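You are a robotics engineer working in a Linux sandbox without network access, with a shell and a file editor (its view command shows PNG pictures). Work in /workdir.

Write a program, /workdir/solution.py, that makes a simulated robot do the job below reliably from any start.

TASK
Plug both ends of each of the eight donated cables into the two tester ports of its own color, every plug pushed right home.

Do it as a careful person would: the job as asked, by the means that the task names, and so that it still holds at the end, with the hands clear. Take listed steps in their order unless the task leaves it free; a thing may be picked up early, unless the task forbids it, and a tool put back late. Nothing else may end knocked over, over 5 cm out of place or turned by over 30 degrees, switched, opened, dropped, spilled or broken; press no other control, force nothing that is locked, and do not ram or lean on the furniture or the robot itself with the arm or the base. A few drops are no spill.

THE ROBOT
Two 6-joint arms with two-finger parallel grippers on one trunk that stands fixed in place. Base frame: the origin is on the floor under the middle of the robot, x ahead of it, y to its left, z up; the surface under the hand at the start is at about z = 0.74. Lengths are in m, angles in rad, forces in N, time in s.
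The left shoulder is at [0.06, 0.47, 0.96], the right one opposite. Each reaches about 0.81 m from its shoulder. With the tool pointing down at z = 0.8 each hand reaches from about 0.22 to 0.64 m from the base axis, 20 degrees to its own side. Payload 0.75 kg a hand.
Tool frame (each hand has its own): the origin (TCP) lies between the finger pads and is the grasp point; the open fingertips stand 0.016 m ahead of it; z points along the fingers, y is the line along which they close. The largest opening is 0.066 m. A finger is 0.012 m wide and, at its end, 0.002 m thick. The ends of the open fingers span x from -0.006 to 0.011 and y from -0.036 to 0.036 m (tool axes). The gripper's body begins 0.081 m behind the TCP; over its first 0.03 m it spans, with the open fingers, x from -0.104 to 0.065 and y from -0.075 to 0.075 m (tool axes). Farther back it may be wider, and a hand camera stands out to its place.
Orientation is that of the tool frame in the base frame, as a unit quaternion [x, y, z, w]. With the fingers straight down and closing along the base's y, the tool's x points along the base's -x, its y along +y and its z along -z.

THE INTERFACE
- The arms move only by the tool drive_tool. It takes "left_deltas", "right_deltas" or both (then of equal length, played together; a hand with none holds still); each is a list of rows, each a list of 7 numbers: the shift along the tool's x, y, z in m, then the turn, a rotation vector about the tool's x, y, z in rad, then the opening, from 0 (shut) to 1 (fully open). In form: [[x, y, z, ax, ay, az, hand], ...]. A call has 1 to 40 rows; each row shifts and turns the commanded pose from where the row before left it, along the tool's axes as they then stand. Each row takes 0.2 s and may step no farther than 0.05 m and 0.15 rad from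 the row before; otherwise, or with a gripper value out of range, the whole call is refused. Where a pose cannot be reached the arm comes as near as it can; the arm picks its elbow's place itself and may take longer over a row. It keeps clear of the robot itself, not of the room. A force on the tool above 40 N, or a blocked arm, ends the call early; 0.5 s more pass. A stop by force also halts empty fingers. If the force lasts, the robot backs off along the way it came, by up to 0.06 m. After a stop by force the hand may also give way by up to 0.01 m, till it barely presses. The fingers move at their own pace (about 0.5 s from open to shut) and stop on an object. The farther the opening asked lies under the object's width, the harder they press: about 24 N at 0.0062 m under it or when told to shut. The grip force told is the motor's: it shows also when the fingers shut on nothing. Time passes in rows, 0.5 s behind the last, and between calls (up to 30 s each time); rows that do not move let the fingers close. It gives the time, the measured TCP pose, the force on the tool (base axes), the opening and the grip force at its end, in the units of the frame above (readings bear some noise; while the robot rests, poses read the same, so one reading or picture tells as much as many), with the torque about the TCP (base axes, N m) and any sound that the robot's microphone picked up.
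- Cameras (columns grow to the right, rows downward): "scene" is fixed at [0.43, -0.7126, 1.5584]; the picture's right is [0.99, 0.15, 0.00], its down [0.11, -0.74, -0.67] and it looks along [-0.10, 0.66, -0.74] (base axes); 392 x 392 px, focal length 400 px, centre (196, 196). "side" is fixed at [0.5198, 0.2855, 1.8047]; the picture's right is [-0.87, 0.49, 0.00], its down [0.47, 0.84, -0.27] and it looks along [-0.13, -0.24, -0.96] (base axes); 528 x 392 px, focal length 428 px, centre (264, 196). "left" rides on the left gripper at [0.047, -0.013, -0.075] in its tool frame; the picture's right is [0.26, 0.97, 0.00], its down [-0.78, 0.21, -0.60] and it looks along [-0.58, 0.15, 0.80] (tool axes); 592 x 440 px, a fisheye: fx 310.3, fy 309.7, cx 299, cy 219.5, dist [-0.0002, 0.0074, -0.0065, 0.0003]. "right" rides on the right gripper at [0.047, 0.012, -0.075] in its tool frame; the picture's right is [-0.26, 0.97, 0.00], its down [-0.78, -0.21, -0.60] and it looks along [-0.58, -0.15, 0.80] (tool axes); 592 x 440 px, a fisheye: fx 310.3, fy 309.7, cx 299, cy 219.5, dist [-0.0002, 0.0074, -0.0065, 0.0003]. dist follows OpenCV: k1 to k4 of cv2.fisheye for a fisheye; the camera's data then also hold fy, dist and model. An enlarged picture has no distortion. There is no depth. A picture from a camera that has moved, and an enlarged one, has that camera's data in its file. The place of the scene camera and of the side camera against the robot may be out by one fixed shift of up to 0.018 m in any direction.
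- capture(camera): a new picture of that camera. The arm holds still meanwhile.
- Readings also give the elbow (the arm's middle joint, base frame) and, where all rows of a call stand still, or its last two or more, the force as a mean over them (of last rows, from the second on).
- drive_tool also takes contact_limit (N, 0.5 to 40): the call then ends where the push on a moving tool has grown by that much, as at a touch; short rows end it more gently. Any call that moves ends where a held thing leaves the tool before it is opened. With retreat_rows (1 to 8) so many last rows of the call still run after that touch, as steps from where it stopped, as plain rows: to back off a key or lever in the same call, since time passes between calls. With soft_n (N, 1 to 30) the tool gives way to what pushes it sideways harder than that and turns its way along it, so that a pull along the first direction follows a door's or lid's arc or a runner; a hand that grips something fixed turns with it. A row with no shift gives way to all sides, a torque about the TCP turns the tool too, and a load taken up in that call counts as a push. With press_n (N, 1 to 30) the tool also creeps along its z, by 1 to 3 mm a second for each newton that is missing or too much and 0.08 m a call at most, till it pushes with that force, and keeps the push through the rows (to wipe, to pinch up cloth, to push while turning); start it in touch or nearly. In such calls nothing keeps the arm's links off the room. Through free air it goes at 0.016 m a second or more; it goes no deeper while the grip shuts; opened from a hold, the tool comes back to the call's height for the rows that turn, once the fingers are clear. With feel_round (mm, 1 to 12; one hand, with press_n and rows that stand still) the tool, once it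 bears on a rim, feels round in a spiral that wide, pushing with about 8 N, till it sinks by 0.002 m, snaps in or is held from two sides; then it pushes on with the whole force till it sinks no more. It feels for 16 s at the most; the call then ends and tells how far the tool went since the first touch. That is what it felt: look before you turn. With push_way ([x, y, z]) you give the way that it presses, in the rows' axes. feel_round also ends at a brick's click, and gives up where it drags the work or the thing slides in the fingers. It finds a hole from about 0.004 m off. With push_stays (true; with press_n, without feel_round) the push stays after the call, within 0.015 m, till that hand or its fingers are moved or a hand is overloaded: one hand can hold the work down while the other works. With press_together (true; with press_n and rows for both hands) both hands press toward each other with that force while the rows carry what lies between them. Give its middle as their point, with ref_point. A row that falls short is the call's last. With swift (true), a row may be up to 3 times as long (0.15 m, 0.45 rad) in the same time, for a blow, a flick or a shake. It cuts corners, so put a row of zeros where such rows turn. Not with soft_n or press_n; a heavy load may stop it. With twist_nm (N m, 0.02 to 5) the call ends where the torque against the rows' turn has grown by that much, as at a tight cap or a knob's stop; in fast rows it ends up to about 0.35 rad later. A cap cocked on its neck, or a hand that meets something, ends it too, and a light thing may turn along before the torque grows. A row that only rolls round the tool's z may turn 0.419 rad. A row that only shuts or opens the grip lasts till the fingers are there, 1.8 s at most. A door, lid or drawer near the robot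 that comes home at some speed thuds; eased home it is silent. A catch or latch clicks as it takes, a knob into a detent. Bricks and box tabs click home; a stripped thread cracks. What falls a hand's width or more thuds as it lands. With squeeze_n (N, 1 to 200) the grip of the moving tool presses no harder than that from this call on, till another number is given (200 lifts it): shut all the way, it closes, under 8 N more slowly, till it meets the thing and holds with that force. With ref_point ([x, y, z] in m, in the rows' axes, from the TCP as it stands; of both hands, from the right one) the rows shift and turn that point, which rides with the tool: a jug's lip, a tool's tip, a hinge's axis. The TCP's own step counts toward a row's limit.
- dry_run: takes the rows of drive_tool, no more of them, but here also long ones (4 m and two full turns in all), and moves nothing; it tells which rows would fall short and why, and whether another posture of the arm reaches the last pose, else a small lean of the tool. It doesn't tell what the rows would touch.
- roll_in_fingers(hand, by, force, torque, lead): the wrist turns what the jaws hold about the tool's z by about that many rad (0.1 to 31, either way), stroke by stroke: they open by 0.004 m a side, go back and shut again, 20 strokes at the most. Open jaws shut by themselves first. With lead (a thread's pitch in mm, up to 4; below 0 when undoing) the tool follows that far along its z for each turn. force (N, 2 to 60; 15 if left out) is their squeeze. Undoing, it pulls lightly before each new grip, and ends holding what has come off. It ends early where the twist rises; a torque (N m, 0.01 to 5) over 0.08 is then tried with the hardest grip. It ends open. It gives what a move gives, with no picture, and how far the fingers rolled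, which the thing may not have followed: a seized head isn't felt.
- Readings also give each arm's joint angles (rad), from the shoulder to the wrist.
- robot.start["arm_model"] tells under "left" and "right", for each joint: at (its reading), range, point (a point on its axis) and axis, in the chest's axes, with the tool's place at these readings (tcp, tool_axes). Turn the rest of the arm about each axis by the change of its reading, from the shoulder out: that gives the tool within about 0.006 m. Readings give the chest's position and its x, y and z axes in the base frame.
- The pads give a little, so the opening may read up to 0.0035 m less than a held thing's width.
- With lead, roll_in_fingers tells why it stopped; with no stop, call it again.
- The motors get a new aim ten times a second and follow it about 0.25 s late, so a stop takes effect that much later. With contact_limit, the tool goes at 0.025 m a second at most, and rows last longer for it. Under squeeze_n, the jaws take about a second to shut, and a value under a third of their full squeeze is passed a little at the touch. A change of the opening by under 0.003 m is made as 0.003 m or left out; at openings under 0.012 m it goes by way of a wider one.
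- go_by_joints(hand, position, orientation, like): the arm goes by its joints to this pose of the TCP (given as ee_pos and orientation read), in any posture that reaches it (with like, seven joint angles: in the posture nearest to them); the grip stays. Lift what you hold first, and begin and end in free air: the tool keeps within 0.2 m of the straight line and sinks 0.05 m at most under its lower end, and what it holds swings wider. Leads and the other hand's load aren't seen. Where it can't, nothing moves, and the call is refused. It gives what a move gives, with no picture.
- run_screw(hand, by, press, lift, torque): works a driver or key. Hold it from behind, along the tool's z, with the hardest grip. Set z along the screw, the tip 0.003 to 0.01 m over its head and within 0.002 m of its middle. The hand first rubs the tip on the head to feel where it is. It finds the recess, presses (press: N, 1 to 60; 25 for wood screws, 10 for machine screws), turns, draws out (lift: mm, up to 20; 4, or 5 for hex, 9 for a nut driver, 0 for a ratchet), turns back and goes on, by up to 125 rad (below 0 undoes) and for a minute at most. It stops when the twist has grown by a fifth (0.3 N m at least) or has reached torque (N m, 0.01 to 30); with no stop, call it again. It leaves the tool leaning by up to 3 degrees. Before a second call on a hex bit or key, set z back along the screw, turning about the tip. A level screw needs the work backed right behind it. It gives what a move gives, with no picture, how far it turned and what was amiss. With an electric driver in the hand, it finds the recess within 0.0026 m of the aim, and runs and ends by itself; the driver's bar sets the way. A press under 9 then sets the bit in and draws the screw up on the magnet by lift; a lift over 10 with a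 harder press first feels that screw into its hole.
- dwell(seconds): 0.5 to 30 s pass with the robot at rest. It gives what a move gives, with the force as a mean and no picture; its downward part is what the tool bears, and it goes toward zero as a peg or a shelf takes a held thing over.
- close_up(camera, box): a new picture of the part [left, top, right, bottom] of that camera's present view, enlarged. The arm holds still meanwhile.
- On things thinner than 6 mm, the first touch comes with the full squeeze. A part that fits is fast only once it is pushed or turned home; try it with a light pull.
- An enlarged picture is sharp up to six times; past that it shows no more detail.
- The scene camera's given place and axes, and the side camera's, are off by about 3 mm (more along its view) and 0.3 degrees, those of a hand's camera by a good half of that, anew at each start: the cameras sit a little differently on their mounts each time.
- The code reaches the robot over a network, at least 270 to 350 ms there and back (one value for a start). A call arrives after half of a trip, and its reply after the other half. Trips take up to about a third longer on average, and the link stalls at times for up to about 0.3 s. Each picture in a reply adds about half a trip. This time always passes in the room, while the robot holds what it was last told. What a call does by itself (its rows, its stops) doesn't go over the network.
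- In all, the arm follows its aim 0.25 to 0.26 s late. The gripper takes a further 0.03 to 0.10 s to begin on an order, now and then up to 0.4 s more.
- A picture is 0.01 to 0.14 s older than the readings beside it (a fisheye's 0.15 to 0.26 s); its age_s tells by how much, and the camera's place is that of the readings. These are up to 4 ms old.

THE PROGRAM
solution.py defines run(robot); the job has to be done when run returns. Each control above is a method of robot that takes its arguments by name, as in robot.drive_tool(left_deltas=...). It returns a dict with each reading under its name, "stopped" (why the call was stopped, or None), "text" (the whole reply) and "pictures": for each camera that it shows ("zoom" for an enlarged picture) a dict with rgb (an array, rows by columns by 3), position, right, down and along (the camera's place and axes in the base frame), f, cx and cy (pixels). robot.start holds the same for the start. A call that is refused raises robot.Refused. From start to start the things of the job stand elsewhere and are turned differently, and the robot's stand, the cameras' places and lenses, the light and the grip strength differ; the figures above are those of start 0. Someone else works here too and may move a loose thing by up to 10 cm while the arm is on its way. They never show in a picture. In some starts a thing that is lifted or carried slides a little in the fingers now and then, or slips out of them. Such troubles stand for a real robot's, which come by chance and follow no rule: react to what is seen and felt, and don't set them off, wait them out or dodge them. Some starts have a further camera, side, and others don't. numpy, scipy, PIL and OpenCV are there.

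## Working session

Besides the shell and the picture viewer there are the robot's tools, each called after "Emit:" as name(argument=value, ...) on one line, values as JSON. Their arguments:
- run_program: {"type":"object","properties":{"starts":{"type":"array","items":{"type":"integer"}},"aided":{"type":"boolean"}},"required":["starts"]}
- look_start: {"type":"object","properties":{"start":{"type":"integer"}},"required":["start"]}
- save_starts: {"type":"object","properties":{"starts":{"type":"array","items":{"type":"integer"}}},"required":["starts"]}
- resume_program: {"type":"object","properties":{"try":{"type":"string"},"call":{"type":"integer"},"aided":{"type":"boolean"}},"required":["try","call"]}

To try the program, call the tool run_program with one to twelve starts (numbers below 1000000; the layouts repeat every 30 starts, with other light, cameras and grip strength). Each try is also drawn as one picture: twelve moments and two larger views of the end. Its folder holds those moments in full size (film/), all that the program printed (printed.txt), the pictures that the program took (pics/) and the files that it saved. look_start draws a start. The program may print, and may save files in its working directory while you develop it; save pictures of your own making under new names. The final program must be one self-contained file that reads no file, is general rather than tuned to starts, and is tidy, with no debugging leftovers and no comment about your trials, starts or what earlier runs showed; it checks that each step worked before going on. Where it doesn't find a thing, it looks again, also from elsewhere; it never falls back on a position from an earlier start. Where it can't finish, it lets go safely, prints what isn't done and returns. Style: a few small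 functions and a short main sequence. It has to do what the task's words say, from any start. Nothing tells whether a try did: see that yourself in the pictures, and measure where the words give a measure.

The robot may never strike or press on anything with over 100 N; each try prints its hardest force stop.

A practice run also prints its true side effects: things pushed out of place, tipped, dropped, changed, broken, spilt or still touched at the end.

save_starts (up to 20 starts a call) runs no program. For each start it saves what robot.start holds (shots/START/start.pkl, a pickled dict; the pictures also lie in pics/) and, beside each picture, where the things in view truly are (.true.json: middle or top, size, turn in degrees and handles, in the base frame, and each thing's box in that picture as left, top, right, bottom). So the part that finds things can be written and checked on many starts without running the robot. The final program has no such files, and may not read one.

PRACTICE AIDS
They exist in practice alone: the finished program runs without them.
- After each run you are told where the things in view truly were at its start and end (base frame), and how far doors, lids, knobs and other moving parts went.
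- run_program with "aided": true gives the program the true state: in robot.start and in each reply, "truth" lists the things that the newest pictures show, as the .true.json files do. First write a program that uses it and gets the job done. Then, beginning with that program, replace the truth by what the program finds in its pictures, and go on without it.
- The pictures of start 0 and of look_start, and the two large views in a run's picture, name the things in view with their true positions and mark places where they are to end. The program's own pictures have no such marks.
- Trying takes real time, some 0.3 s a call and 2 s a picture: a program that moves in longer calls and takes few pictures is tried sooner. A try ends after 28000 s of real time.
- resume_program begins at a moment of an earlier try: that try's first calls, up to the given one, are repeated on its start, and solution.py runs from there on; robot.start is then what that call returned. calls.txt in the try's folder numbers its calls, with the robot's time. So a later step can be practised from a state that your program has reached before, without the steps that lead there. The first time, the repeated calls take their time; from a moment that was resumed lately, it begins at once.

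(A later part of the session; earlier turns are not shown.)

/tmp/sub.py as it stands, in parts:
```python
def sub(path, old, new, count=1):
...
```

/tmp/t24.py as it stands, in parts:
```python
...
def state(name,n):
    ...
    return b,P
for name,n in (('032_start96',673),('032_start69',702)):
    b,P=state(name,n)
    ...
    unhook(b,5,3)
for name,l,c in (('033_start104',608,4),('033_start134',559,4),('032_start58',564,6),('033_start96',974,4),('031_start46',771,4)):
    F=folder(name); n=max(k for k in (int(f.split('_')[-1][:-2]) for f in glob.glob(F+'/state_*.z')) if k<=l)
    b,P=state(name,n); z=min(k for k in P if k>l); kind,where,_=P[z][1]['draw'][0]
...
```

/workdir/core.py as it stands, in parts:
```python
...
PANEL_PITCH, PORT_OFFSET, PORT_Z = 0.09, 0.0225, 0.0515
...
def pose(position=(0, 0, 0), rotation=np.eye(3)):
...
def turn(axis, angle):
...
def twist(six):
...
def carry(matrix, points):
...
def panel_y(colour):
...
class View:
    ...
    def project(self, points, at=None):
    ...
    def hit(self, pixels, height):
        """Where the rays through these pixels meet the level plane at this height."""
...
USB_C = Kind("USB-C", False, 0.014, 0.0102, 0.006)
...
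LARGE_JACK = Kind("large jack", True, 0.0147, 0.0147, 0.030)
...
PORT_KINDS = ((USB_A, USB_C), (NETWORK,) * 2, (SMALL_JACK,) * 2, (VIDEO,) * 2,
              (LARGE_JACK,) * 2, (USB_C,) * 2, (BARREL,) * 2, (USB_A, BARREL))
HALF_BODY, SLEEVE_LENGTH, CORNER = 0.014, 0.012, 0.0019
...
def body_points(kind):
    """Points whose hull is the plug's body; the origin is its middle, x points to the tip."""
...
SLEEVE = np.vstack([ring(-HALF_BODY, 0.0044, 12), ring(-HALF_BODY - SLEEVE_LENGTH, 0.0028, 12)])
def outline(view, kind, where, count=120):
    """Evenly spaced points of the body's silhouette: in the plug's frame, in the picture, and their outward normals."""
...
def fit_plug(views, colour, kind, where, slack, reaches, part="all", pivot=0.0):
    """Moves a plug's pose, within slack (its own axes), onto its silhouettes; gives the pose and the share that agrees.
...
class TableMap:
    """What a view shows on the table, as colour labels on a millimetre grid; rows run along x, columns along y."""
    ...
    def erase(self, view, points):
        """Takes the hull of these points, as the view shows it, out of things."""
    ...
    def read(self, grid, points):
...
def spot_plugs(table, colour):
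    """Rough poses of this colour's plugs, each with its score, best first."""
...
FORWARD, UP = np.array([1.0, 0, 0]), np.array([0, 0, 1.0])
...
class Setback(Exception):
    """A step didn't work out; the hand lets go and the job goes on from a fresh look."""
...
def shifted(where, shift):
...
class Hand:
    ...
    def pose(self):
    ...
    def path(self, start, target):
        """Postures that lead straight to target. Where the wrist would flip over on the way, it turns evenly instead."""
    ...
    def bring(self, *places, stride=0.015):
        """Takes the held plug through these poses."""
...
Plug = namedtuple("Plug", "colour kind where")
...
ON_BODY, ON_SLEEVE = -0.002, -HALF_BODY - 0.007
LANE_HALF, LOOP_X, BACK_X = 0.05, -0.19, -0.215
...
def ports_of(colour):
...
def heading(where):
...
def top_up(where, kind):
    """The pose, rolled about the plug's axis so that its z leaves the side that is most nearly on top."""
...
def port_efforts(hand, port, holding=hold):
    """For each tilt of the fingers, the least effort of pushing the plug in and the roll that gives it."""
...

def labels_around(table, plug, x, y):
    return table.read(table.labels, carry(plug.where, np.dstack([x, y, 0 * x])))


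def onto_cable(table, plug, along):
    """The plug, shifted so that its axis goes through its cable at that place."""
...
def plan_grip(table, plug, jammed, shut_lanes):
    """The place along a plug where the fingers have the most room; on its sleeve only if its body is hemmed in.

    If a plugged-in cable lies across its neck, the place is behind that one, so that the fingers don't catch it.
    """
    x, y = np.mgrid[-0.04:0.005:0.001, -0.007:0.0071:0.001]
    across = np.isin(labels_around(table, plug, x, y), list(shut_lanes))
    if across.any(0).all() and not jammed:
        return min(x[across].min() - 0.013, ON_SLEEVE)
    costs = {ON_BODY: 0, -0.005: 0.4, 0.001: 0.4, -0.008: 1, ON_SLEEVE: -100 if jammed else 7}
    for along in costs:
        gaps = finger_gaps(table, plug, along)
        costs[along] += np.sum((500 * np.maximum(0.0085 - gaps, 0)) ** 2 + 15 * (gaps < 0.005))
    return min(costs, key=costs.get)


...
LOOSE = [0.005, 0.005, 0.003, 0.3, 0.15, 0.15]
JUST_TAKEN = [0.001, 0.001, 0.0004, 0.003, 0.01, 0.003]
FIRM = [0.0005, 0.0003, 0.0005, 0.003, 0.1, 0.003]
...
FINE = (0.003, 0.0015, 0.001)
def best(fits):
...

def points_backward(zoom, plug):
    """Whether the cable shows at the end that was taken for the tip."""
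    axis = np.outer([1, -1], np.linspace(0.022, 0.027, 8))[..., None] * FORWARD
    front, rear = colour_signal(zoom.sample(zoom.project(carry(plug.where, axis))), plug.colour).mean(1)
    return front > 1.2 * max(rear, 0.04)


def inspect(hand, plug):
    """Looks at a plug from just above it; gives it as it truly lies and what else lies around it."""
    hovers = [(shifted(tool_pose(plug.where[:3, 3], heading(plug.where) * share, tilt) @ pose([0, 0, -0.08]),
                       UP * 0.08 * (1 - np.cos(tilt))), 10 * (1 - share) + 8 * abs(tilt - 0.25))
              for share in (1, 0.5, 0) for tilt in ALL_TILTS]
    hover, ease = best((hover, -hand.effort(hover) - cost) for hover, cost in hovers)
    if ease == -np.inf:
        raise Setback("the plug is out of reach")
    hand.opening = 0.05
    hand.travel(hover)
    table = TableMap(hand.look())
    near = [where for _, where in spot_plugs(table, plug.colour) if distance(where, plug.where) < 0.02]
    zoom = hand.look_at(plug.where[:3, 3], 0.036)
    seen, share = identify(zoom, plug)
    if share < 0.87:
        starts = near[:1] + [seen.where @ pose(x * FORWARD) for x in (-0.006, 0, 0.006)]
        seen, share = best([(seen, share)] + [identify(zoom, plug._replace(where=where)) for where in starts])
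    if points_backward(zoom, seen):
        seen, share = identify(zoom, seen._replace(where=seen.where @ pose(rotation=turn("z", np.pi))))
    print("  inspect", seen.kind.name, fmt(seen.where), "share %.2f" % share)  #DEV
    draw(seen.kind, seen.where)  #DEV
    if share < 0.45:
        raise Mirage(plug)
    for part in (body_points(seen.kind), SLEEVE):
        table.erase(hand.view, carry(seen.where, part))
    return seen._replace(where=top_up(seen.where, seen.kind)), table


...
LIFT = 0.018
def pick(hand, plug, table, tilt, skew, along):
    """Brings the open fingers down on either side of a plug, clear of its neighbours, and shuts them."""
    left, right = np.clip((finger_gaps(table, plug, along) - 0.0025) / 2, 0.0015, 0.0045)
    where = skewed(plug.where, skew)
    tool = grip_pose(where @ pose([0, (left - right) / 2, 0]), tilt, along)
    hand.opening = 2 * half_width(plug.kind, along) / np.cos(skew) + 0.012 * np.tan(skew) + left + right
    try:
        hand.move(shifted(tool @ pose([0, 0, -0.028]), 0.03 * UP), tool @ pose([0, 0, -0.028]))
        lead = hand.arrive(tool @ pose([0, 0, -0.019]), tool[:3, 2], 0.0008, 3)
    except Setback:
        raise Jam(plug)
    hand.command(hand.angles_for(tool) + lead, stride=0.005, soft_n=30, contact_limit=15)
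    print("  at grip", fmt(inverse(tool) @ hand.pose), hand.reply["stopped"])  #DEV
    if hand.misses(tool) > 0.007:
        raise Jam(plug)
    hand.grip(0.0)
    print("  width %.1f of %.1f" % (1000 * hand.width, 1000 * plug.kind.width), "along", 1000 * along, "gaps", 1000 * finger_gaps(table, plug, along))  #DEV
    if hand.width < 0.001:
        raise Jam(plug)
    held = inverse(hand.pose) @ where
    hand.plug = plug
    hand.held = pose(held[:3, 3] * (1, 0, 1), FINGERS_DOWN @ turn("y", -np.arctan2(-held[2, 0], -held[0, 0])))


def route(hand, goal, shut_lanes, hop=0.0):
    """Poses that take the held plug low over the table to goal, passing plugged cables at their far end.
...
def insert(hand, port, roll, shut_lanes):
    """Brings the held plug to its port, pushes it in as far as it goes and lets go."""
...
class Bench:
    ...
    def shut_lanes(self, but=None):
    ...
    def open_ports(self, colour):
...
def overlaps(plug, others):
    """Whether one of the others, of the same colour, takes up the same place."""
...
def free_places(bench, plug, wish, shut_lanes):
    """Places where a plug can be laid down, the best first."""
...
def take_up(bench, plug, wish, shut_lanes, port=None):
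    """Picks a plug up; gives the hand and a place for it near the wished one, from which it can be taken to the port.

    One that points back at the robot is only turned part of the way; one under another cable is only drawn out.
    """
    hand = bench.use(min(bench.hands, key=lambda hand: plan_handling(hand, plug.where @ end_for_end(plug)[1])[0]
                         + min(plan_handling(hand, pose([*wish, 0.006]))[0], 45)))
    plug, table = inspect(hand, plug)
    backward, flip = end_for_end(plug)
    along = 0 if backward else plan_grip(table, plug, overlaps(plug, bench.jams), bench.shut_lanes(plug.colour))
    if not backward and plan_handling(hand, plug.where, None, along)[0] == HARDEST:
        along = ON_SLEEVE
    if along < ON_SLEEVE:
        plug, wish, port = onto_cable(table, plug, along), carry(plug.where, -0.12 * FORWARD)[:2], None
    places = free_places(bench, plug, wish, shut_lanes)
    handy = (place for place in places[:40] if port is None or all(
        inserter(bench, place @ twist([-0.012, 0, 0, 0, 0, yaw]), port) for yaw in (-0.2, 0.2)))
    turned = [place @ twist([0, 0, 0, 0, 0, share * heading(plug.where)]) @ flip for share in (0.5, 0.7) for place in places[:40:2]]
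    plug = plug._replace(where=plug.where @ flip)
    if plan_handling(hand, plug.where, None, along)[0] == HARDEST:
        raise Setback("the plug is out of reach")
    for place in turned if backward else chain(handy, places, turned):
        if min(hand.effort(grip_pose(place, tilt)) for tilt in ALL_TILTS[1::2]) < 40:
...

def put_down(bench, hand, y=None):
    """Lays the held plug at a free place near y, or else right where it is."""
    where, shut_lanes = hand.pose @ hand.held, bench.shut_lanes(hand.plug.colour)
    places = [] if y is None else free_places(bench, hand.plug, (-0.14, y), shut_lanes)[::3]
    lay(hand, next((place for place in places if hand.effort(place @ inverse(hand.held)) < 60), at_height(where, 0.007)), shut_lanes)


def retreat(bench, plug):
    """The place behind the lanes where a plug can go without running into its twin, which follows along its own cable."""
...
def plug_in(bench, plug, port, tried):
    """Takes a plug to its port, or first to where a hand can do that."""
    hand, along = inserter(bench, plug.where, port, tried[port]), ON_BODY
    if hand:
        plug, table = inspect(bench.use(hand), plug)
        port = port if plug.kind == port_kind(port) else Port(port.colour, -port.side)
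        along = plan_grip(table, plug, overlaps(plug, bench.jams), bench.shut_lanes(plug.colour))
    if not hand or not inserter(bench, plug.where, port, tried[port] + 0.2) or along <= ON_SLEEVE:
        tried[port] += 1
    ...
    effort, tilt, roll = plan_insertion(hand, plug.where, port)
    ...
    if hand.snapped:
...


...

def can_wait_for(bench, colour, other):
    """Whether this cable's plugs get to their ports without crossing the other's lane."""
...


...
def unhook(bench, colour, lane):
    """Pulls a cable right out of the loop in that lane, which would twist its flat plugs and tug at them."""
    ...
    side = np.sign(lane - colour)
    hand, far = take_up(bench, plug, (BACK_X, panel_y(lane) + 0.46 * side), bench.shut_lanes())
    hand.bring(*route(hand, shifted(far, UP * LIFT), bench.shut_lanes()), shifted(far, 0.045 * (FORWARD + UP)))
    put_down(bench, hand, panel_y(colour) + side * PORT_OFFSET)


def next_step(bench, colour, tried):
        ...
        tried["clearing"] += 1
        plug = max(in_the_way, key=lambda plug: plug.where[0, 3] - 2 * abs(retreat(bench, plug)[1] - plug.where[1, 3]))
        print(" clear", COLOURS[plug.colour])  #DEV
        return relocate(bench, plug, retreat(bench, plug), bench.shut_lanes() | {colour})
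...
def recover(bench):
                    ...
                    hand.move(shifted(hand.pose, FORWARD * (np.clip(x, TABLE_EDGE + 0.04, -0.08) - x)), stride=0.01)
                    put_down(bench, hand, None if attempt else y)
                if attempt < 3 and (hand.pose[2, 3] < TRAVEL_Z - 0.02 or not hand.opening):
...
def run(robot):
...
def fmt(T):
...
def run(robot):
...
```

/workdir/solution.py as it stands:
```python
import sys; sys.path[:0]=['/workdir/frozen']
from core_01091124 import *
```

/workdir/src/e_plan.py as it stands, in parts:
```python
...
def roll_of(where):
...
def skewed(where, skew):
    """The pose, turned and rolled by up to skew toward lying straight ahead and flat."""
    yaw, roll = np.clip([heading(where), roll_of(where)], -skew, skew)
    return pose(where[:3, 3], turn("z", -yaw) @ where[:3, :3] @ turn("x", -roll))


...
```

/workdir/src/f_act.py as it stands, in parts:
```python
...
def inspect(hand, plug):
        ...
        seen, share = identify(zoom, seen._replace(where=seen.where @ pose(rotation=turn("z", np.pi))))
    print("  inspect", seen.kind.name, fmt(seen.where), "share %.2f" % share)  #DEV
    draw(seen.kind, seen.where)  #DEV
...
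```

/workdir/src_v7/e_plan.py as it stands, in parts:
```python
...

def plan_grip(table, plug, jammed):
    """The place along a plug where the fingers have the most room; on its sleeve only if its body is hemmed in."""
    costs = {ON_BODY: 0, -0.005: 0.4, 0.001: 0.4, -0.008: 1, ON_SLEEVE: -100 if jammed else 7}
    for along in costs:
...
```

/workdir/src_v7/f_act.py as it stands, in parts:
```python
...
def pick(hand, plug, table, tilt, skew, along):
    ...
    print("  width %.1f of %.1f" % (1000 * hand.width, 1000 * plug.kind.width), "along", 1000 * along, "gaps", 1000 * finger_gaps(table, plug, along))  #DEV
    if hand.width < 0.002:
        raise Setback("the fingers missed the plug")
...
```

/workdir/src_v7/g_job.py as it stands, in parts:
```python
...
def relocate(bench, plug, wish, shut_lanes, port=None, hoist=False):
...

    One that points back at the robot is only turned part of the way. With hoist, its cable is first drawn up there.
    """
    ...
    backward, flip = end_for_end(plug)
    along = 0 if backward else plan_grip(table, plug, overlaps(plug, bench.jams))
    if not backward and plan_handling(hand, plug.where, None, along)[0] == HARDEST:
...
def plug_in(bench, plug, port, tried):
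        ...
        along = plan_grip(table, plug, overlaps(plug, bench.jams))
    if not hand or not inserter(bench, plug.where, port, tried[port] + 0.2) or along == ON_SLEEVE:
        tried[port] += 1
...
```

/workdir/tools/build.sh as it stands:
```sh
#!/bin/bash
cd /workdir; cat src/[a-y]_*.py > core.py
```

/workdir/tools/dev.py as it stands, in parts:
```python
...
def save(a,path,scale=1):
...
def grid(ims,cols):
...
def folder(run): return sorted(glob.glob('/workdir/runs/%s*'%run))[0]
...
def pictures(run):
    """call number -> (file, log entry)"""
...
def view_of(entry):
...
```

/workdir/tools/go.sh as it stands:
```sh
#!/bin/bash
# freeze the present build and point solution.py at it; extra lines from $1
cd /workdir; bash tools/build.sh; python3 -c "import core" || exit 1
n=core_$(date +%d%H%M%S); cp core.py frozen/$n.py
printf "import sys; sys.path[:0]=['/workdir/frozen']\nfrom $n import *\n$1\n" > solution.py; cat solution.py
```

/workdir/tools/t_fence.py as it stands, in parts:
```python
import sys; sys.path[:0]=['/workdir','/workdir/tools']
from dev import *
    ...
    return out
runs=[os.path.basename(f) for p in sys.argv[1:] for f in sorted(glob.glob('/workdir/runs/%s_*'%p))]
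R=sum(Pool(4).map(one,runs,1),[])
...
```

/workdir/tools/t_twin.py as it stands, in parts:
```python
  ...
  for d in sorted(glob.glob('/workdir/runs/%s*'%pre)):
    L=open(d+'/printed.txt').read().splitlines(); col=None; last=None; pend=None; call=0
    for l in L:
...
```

View /workdir/v/a.png

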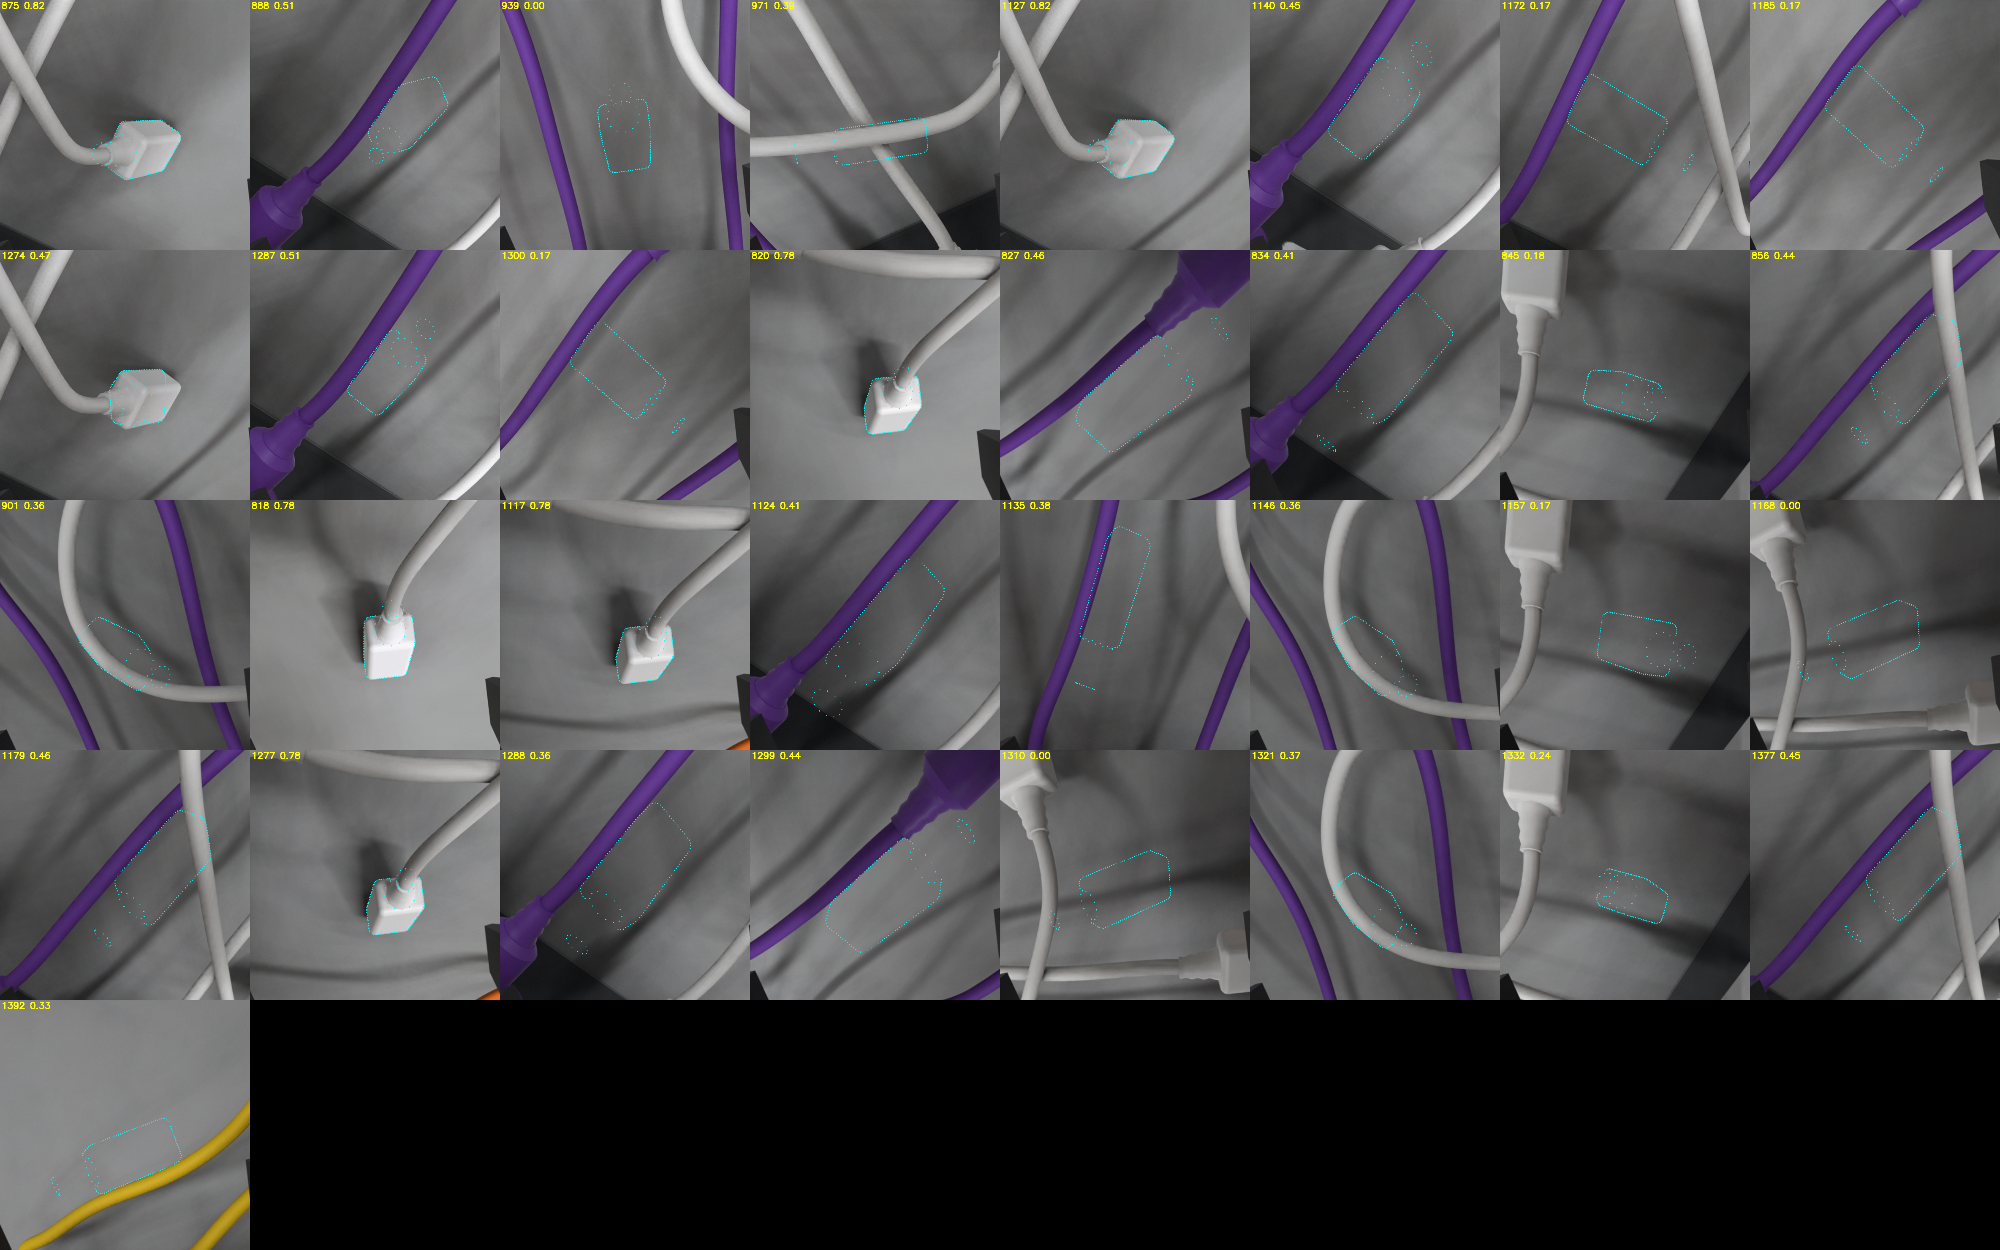

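```bash
cd /workdir && cat > /tmp/e3.py <<'E'
import sys; sys.path.insert(0,'/tmp')
from sub import sub
F,G,P,H,Y='src/f_act.py','src/g_job.py','src/e_plan.py','src/d_hand.py','src/y_dev.py'
# cable grip out again
s=open(P).read(); a=s.index('def labels_around'); b=s.index('    costs = {ON_BODY')
open(P,'w').write(s[:a]+'''def plan_grip(table, plug, jammed):
    """The place along a plug where the fingers have the most room; on its sleeve only if its body is hemmed in."""
'''+s[b:])
sub(G,', overlaps(plug, bench.jams), bench.shut_lanes(plug.colour))',', overlaps(plug, bench.jams))',2)
sub(G,'''    if along < ON_SLEEVE:
        plug, wish, port = onto_cable(table, plug, along), carry(plug.where, -0.12 * FORWARD)[:2], None
''','')
sub(G,'or along <= ON_SLEEVE:','or along == ON_SLEEVE:')
sub(G,'is only turned part of the way; one under another cable is only drawn out.','is only turned part of the way.')
sub(F,'if hand.width < 0.001:','if hand.width < 0.002:')
# covered plugs last
sub(G,'''def can_wait_for(''','''def is_covered(bench, plug):
    """Whether a plugged-in cable runs across a plug or its neck, where fingers that draw the plug back would catch it."""
    x, y = np.mgrid[-0.05:0.014:0.001, -0.007:0.0071:0.001]
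    strip = carry(plug.where, np.dstack([x, y, 0 * x]))
    return any(np.isin(table.read(table.labels, strip), list(bench.shut_lanes(plug.colour))).any(0).all() for table in bench.tables)


def can_wait_for(''')
sub(G,'''        plug = max(in_the_way, key=lambda plug: plug.where[0, 3] - 2 * abs(retreat(bench, plug)[1] - plug.where[1, 3]))
''','''        plug = min(in_the_way, key=lambda plug: (is_covered(bench, plug),
                                                 2 * abs(retreat(bench, plug)[1] - plug.where[1, 3]) - plug.where[0, 3]))
''')
# unhook: come back only part of the way
sub(G,'''def put_down(bench, hand, y=None):
    """Lays the held plug at a free place near y, or else right where it is."""''','''def put_down(bench, hand, wish):
    """Lays the held plug at a free place near the wished one; with no wish or no such place, right where it is."""''')
sub(G,'places = [] if y is None else free_places(bench, hand.plug, (-0.14, y), shut_lanes)[::3]','places = free_places(bench, hand.plug, wish, shut_lanes)[::3] if wish else []')
sub(G,'put_down(bench, hand, None if attempt else y)','put_down(bench, hand, None if attempt else (-0.14, y))')
sub(G,'''    hand, far = take_up(bench, plug, (BACK_X, panel_y(lane) + 0.46 * side), bench.shut_lanes())
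    hand.bring(*route(hand, shifted(far, UP * LIFT), bench.shut_lanes()), shifted(far, 0.045 * (FORWARD + UP)))
    put_down(bench, hand, panel_y(colour) + side * PORT_OFFSET)
''','''    hand, far = take_up(bench, plug, (BACK_X, panel_y(lane) + 0.45 * side), bench.shut_lanes())
    hand.bring(*route(hand, shifted(far, UP * LIFT), bench.shut_lanes()))
    put_down(bench, hand, (BACK_X, far[1, 3] - 0.15 * side))
''')
# plugs that stand on their tip
sub(F,'''JUST_TAKEN =''','''STANDING = [0.005, 0.005, 0.005, 0.5, 0.3, 0.3]
JUST_TAKEN =''')
sub(F,'''def points_backward(''','''def identify_standing(zoom, plug):
    """The same for a plug that stands on its tip, held up by its cable; a middling fit counts for nothing."""
    def fit(kind, start):
        height = 0.002 + (HALF_BODY + kind.tip) * max(-start[2, 0], 0.15)
        start = pose(zoom.hit(zoom.project(start[:3, 3]), height), start[:3, :3])
        where, share = fit_plug([zoom], plug.colour, kind, start, STANDING, (0.005, *FINE))
        return Plug(plug.colour, kind, where), share

    nudges = np.vstack([np.eye(6), -np.eye(6)]) * (0.004, 0.003, 0.003, 0.4, 0.3, 0.3)
    fits = [fit(kind, pose(plug.where[:3, 3], turn("ZY", (yaw, pitch)))) for kind in dict.fromkeys(PORT_KINDS[plug.colour])
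            for yaw in np.arange(8) * np.pi / 4 for pitch in (0.6, 1.1)]
    for _ in range(2):
        leaders = sorted(fits, key=lambda fit: -fit[1])[:3]
        fits += [fit(seen.kind, seen.where @ twist(nudge)) for seen, _ in leaders for nudge in nudges]
    seen, share = best(fits)
    print("  standing", fmt(seen.where), "share %.2f" % share)  #DEV
    return seen, (share - 0.08) * (share > 0.63 and seen.where[2, 0] < -0.3)


def points_backward(''')
sub(F,'''    if points_backward(zoom, seen):
''','''    if share < 0.7:
        seen, share = best([(seen, share), identify_standing(zoom, plug)])
    if points_backward(zoom, seen):
''')
E
python3 /tmp/e3.py && bash tools/build.sh && cat > tools/t_stand.py <<'E'
import sys; sys.path[:0]=['/workdir','/workdir/tools']
from dev import *
from core import *
import core, zlib, os, re
from multiprocessing import Pool
cv2.setNumThreads(1)
def one(run):
    out=[]; P=pictures(run)
    L=[l for l in open(folder(run)+'/printed.txt') if l.startswith('  inspect')]
    Z=[k for k,(f,e) in sorted(P.items()) if e['kind']=='look_at' and abs(e['args'][1]-0.036)<1e-6 and 'draw' in e]
    if len(L)!=len(Z): print(run,'mismatch',len(L),len(Z)); return out
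    for l,k in zip(L,Z):
        share=float(l.split('share')[1])
        if share<0.7:
            e=P[k][1]; kind,where,_=e['draw'][0]; z=view_of(P[k])
            cands=[c for c in range(8) if kind in PORT_KINDS[c]]
            c=max(cands,key=lambda c:fit_plug([z],c,kind,where,LOOSE,FINE[1:])[1])
            core.print=lambda *a:None
            seen,s=identify_standing(z,Plug(c,kind,pose(e['args'][0])))
            if s>share:
                im=(np.clip(z.rgb,0,1)*255).astype(np.uint8).copy()
                for w,kd,col in ((where,kind,(255,0,255)),(seen.where,seen.kind,(0,255,255))):
                    for p in z.project(carry(w,np.vstack([outline(z,kd,w)[0],SLEEVE]))): cv2.circle(im,tuple(int(v) for v in p),1,col,-1)
                im=cv2.resize(im,(300,300)); cv2.putText(im,'%s:%d %.2f %.2f'%(run.replace('_start','/'),k,share,s),(3,15),0,0.5,(255,255,0),1)
                out.append(im); print(run,k,share,round(s,2),fmt(seen.where),flush=True)
            else: out.append(None)
    return out
runs=[os.path.basename(f) for p in sys.argv[1:] for f in sorted(glob.glob('/workdir/runs/%s_*'%p))]
R=sum(Pool(2).map(one,runs,1),[]); print(len(R),'low-share inspections')
save(grid([r for r in R if r is not None],6),'v/a.png')
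E
OMP_NUM_THREADS=1 timeout 570 python3 tools/t_stand.py 030 031 032 033 034
```

```text
030_start39 984 0.68 0.77 [-140.8 -296.7   10.7   -4.8   22.5  -94.1]
030_start57 1171 0.28 0.57 [ -69.  -287.6    3.3   91.2   28.6  173.2]
030_start57 1343 0.43 0.74 [ -28.3 -280.7   19.5   -8.1   47.1   -4.2]
034_start156 818 0.68 0.7 [ -86.  -104.5   13.8   -2.9   37.5  106.7]
034_start159 875 0.23 0.74 [ -66.8 -111.5   15.5  -19.5   43.8   88.7]
034_start159 1127 0.27 0.74 [ -67.  -111.4   15.5  -19.9   43.8   88.5]
034_start194 820 0.17 0.7 [ -72.7 -110.    15.7   -7.6   42.8  101.9]
034_start194 1117 0.13 0.7 [ -72.8 -110.2   15.8   -7.6   42.8  101.9]
034_start194 1277 0.14 0.7 [ -72.7 -110.2   16.2   -7.6   42.8  102. ]
102 low-share inspections
```

View /workdir/v/a.png

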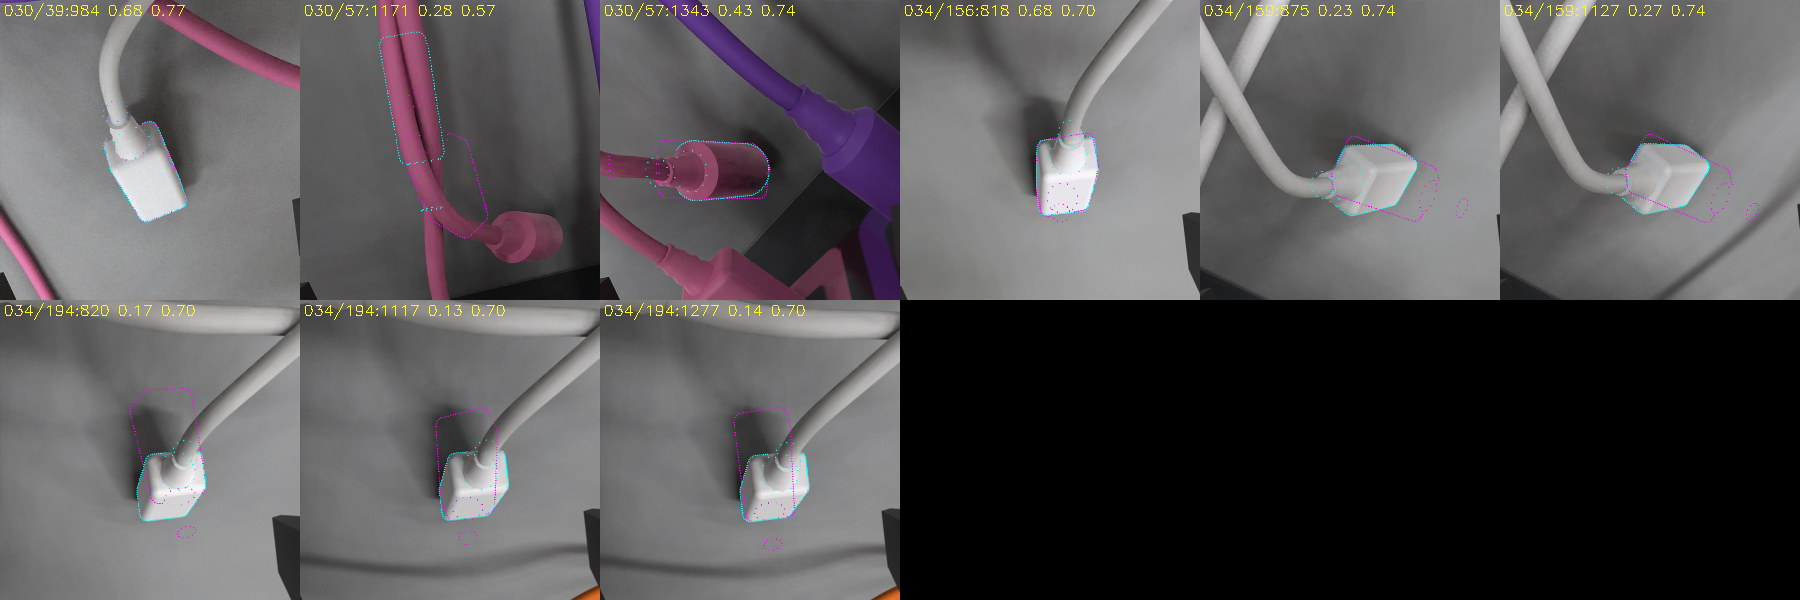

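```bash
cd /workdir && sed -i 's/(share > 0.63 and seen.where/(share > 0.7 and seen.where/' src/f_act.py && bash tools/build.sh && cat > /tmp/t27.py <<'E'
exec(open('/tmp/t24.py').read().split("for name,n in")[0])
def insert(hand,port,roll,shut): print('insert',hand.side,port); raise Setback('ok')
core.insert=insert
for name,l,c in (('034_start194',819,5),('034_start159',874,5),('034_start156',817,5),('030_start57',1342,7)):
    F=folder(name); n=max(k for k in (int(f.split('_')[-1][:-2]) for f in glob.glob(F+'/state_*.z')) if k<=l)
    b,P=state(name,n); z=min(k for k in P if k>l)
    for h in b.hands: h.efforts={port:port_efforts(h,port) for port in ports_of(c)}
    plug,s=identify_standing(view_of(P[z]),Plug(c,PORT_KINDS[c][0],pose(P[z][1]['args'][0]))); kind,where=plug.kind,plug.where
    print('backward?',points_backward(view_of(P[z]),plug))
    v=view_of(P[l]); t=TableMap(v)
    for part in (body_points(kind),SLEEVE): t.erase(v,carry(where,part))
    plug=Plug(c,kind,top_up(where,kind)); core.inspect=lambda hand,p:(plug,t); b.plugs=[plug]
    print(name,fmt(plug.where))
    try: plug_in(b,plug._replace(where=pose(where[:3,3],turn('z',heading(where)))),b.open_ports(c)[0],Counter())
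    except Setback as e: print(repr(e))
for name,n in (('033_start104',602),('033_start134',553),('034_start194',593),('034_start164',540)):
    b,P=state(name,n)
    print(name,[(fmt(w)[:2],is_covered(b,Plug(4,LARGE_JACK,w))) for s,w in spot_plugs(b.tables[1],4)])
for name,n in (('034_start159',719),):
    b,P=state(name,n)
    b.plugs=[Plug(5,USB_C,w) for s,w in spot_plugs(b.tables[1],5)]
    core.inspect=lambda hand,plug:(plug,b.tables[1])
    unhook(b,5,3)
E
python3 /tmp/t27.py
```

```text
  standing [ -72.7 -110.    15.7   -7.6   42.8  101.9] share 0.78
backward? True
034_start194 [ -72.7 -110.    15.7   -7.6   42.8  101.9]
  to [-135. -110.    0.] right tilt 40 skew 0
pick right [ -72.7 -110.    15.7   -7.6   42.8  101.9] 0.6981317007977318 0 -0.002 [0.01 0.01]
[([-72.7, -110.0, 23.7, 101.9], np.float64(22.0)), ([-135.0, -110.0, 23.1, 0.0], np.float64(22.0)), ([-135.0, -110.0, 8.3, 0.0], np.float64(22.0))]
  standing [ -66.8 -111.5   15.5  -19.5   43.8   88.7] share 0.82
backward? True
034_start159 [ -66.8 -111.5   15.5  -19.5   43.8   88.7]
  to [-135. -110.    0.] right tilt 40 skew 0
pick right [ -66.8 -111.5   15.5  -19.5   43.8   88.7] 0.6981317007977318 0 -0.002 [0.01 0.01]
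[([-66.8, -111.5, 23.5, 88.7], np.float64(29.0)), ([-135.0, -110.0, 23.1, 0.0], np.float64(22.0)), ([-135.0, -110.0, 8.3, 0.0], np.float64(22.0))]
  standing [ -86.  -104.5   13.8   -2.9   37.5  106.7] share 0.78
backward? True
034_start156 [ -86.  -104.5   13.8   -2.9   37.5  106.7]
  to [-135. -110.    0.] right tilt 29 skew 0
pick right [ -86.  -104.5   13.8   -2.9   37.5  106.7] 0.5235987755982988 0 -0.002 [0.01 0.01]
[([-86.0, -104.5, 23.1, 106.7], np.float64(22.0)), ([-135.0, -110.0, 23.1, 0.0], np.float64(22.0)), ([-135.0, -110.0, 8.0, 0.0], np.float64(22.0))]
  standing [ -28.3 -280.7   19.5   -8.1   47.1   -4.2] share 0.82
backward? False
030_start57 [ -28.3 -280.7   19.5   -0.    47.1   -4.2]
Setback('the plug is out of reach')
033_start104 [(array([-94.,  31.]), False), (array([-90.,  74.]), True)]
033_start134 [(array([-93.,  31.]), False), (array([-92.,  74.]), True)]
034_start194 [(array([-94.,  31.]), False), (array([-90.5,  74. ]), True)]
034_start164 [(array([-93.,  32.]), False), (array([-83.5,  75.5]), True)]Traceback (most recent call last):
  File "/tmp/t27.py", line 20, in <module>
    b,P=state(name,n)
        ~~~~~^^^^^^^^
  File "<string>", line 12, in state
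FileNotFoundError: [Errno 2] No such file or directory: '/workdir/runs/034_start159/state_719.z'
```

```bash
cd /workdir && cat > /tmp/e4.py <<'E'
import sys; sys.path.insert(0,'/tmp')
from sub import sub
F,G,P,H,Y='src/f_act.py','src/g_job.py','src/e_plan.py','src/d_hand.py','src/y_dev.py'
t='''    if share < 0.7:
        seen, share = best([(seen, share), identify_standing(zoom, plug)])
'''
sub(F,t,'')
sub(F,'''    print("  inspect", seen.kind.name''',t+'''    print("  inspect", seen.kind.name''')
sub(P,'''    """The pose, turned and rolled by up to skew toward lying straight ahead and flat."""
    yaw, roll = np.clip([heading(where), roll_of(where)], -skew, skew)
    return pose(where[:3, 3], turn("z", -yaw) @ where[:3, :3] @ turn("x", -roll))
''','''    """The pose, turned by up to skew about each axis toward lying straight ahead and flat."""
    angles = Rotation.from_matrix(where[:3, :3]).as_euler("ZYX")
    return pose(where[:3, 3], turn("ZYX", angles - np.clip(angles, -skew, skew)))
''')
E
python3 /tmp/e4.py; bash tools/build.sh; ls runs/034_start159/state_7*; sed -i "s/('034_start159',719)/('034_start194',735)/" /tmp/t27.py; python3 /tmp/t27.py | tail -14
```

```text
runs/034_start159/state_715.z
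runs/034_start159/state_718.z
runs/034_start159/state_736.z
runs/034_start159/state_751.z
[([-86.0, -104.5, 23.1, 106.7], np.float64(22.0)), ([-135.0, -110.0, 23.1, 0.0], np.float64(22.0)), ([-135.0, -110.0, 8.0, 0.0], np.float64(22.0))]
  standing [ -28.3 -280.7   19.5   -8.1   47.1   -4.2] share 0.82
backward? False
030_start57 [ -28.3 -280.7   19.5   -0.    47.1   -4.2]
Setback('the plug is out of reach')
033_start104 [(array([-94.,  31.]), False), (array([-90.,  74.]), True)]
033_start134 [(array([-93.,  31.]), False), (array([-92.,  74.]), True)]
034_start194 [(array([-94.,  31.]), False), (array([-90.5,  74. ]), True)]
034_start164 [(array([-93.,  32.]), False), (array([-83.5,  75.5]), True)]
 unhook from green
  to [ -95. -410.    0.] right tilt 14 skew 0
pick right [ -89.5 -100.5    6.     0.     0.   -60. ] 0.2617993877991494 0 -0.002 [0.01 0.  ]
[([-89.5, -100.5, 45.0, -60.0], np.float64(23.0)), ([-170.0, -100.5, 45.0, -60.0], np.float64(21.0)), ([-170.0, -410.0, 45.0, 0.0], np.float64(34.0)), ([-95.0, -410.0, 23.1, 0.0], np.float64(29.0))]
[([-95.0, -410.0, 45.0, -0.0], np.float64(26.0)), ([-170.0, -410.0, 45.0, -0.0], np.float64(34.0)), ([-170.0, -260.0, 45.0, 0.0], np.float64(27.0)), ([-215.0, -260.0, 23.1, 0.0], np.float64(34.0)), ([-215.0, -260.0, 7.2, 0.0], np.float64(38.0))]
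```

```bash
cd /workdir && bash tools/go.sh "LOG['resume']='/workdir/runs/034_start194/state_813.z'; LOG['order']=(5,); run=resume"
```

```text
import sys; sys.path[:0]=['/workdir/frozen']
from core_01112206 import *
LOG['resume']='/workdir/runs/034_start194/state_813.z'; LOG['order']=(5,); run=resume
```

Emit:
resume_program(try="034_start194", call=813)

```text
start 194: the program ran to its end; ended at 1527 s after 67 calls; force stops 0; side effects: none; picture: runs/035_start194/film.png
truly, at the start (base frame, m): red cable middle [0.269, 0.193, 0.743]; red plug middle [0.372, 0.179, 0.745], turned -110.0 degrees; red plug middle [0.35, 0.139, 0.745], turned -110.0 degrees; blue cable middle [0.25, 0.299, 0.743]; blue plug middle [0.344, 0.271, 0.747], turned -119.0 degrees; blue plug middle [0.327, 0.229, 0.747], turned -119.0 degrees; yellow cable middle [0.349, 0.118, 0.743]; yellow plug middle [0.446, 0.153, 0.746], turned -107.0 degrees; yellow plug middle [0.427, 0.112, 0.746], turned -107.0 degrees; green cable middle [0.326, -0.115, 0.745]; green plug middle [0.424, -0.09, 0.746], turned -90.0 degrees; green plug middle [0.423, -0.133, 0.746], turned -86.0 degrees; orange cable middle [0.308, -0.005, 0.743]; orange plug middle [0.419, 0.005, 0.747], turned -96.0 degrees; orange plug middle [0.408, -0.039, 0.747], turned -96.0 degrees; white cable middle [0.348, -0.178, 0.744]
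truly, at the end (base frame, m): red cable middle [0.385, 0.243, 0.77]; red plug middle [0.48, 0.267, 0.792], turned -90.0 degrees; red plug middle [0.479, 0.222, 0.791], turned -90.0 degrees; blue cable middle [0.388, 0.15, 0.768]; blue plug middle [0.482, 0.178, 0.791], turned -91.0 degrees; blue plug middle [0.482, 0.132, 0.792], turned -90.0 degrees; yellow cable middle [0.397, 0.034, 0.777]; yellow plug middle [0.483, 0.087, 0.792], turned -90.0 degrees; yellow plug middle [0.482, 0.043, 0.792], turned -90.0 degrees; green cable middle [0.386, -0.032, 0.773]; green plug middle [0.48, -0.003, 0.792], turned -90.0 degrees; green plug middle [0.48, -0.048, 0.792], turned -90.0 degrees; orange cable middle [0.184, -0.019, 0.742]; orange plug middle [0.289, 0.0, 0.748], turned -91.0 degrees; orange plug middle [0.292, -0.043, 0.748], turned -95.0 degrees; white cable middle [0.402, -0.194, 0.773]
```

```bash
cd /workdir; grep -v '^ *$' runs/035_start194/printed.txt | cut -c1-260; python3 tools/pics.py 035_start194 813-900 full 5 330
```

```text
white t=1403 call 813 real 1469
  port 1 [-1.5  0.  -0.   0.  -0.  -0.1] share 0.00
  port -1 [ 0.3  0.2 -0.1 -0.  -1.2 -1.2] share 0.32
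 survey 2 ora(-209 28 -7) whi(-68 -109 119)
  fits [ 0.29  0.23  0.17 -0.14  0.13]
  fits [0.3  0.15 0.03 0.05 0.15]
  fits [0.24 0.14 0.17 0.13 0.05]
  fits [0.24 0.15 0.12 0.11 0.09]
  fits [0.29 0.25 0.06 0.16 0.07]
  standing [ -72.7 -110.2   15.9   -7.7   42.8  101.9] share 0.78
  inspect USB-C [ -72.7 -110.2   15.9   -7.7   42.8  101.9] share 0.70
  to [-135. -110.    0.] right tilt 40 skew 0
  at grip [ 0.  -0.4 -0.5  0.1  0.   0.2] None
  width 12.9 of 14.0 along -2.0 gaps [12. 12.]
white t=1448 call 832 real 1520
 survey 2 ora(-209 28 -7) whi(-131 -96 67)
  fits [0.73 0.87 0.5  0.57 0.58]
  fits [0.72 0.87 0.53 0.65 0.58]
  fits [0.74 0.87 0.28 0.26 0.58]
  fits [0.73 0.87 0.5  0.57 0.58]
  fits [0.72 0.87 0.64 0.26 0.43]
  inspect USB-C [-132.9  -97.5    8.1    0.8   13.2   67.2] share 0.87
  insert Port(colour=5, side=1) right effort 26 tilt 25 roll 0
  at grip [-1.8 -1.1 -0.8  0.4 -0.4 -0.2] None
  width 12.9 of 14.0 along -2.0 gaps [12. 12.]
  measure [ 0.3  0.3  0.3 -0.  -0.4  0. ] share 0.37
  measure [ 0.   0.2  0.1 -0.  -0.3 -0. ] share 0.37
   near [-0.8  0.5  1. ]
   near [-0.8  1.1  0.8]
   near [-2.   0.7  0.2]
  push -0.1,1.8,1.0@0/5 0.0,1.8,1.0@0/8 0.2,1.5,0.9@2/13 0.7,1.5,0.6@3/14 0.8,1.3,0.6@5/17 2.2,0.7,0.7@7/16 3.4,0.4,0.6@7/19 5.9,0.3,0.7@8/15 SNAP
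white t=1520 call 876 real 1608
  port 1 [ 0.3  0.2  0.2 -0.   0.2 -1.4] share 0.28
  port -1 [ 0.5  0.5 -0.1  0.  -0.9 -0.5] share 0.32
cpu 11
10
```

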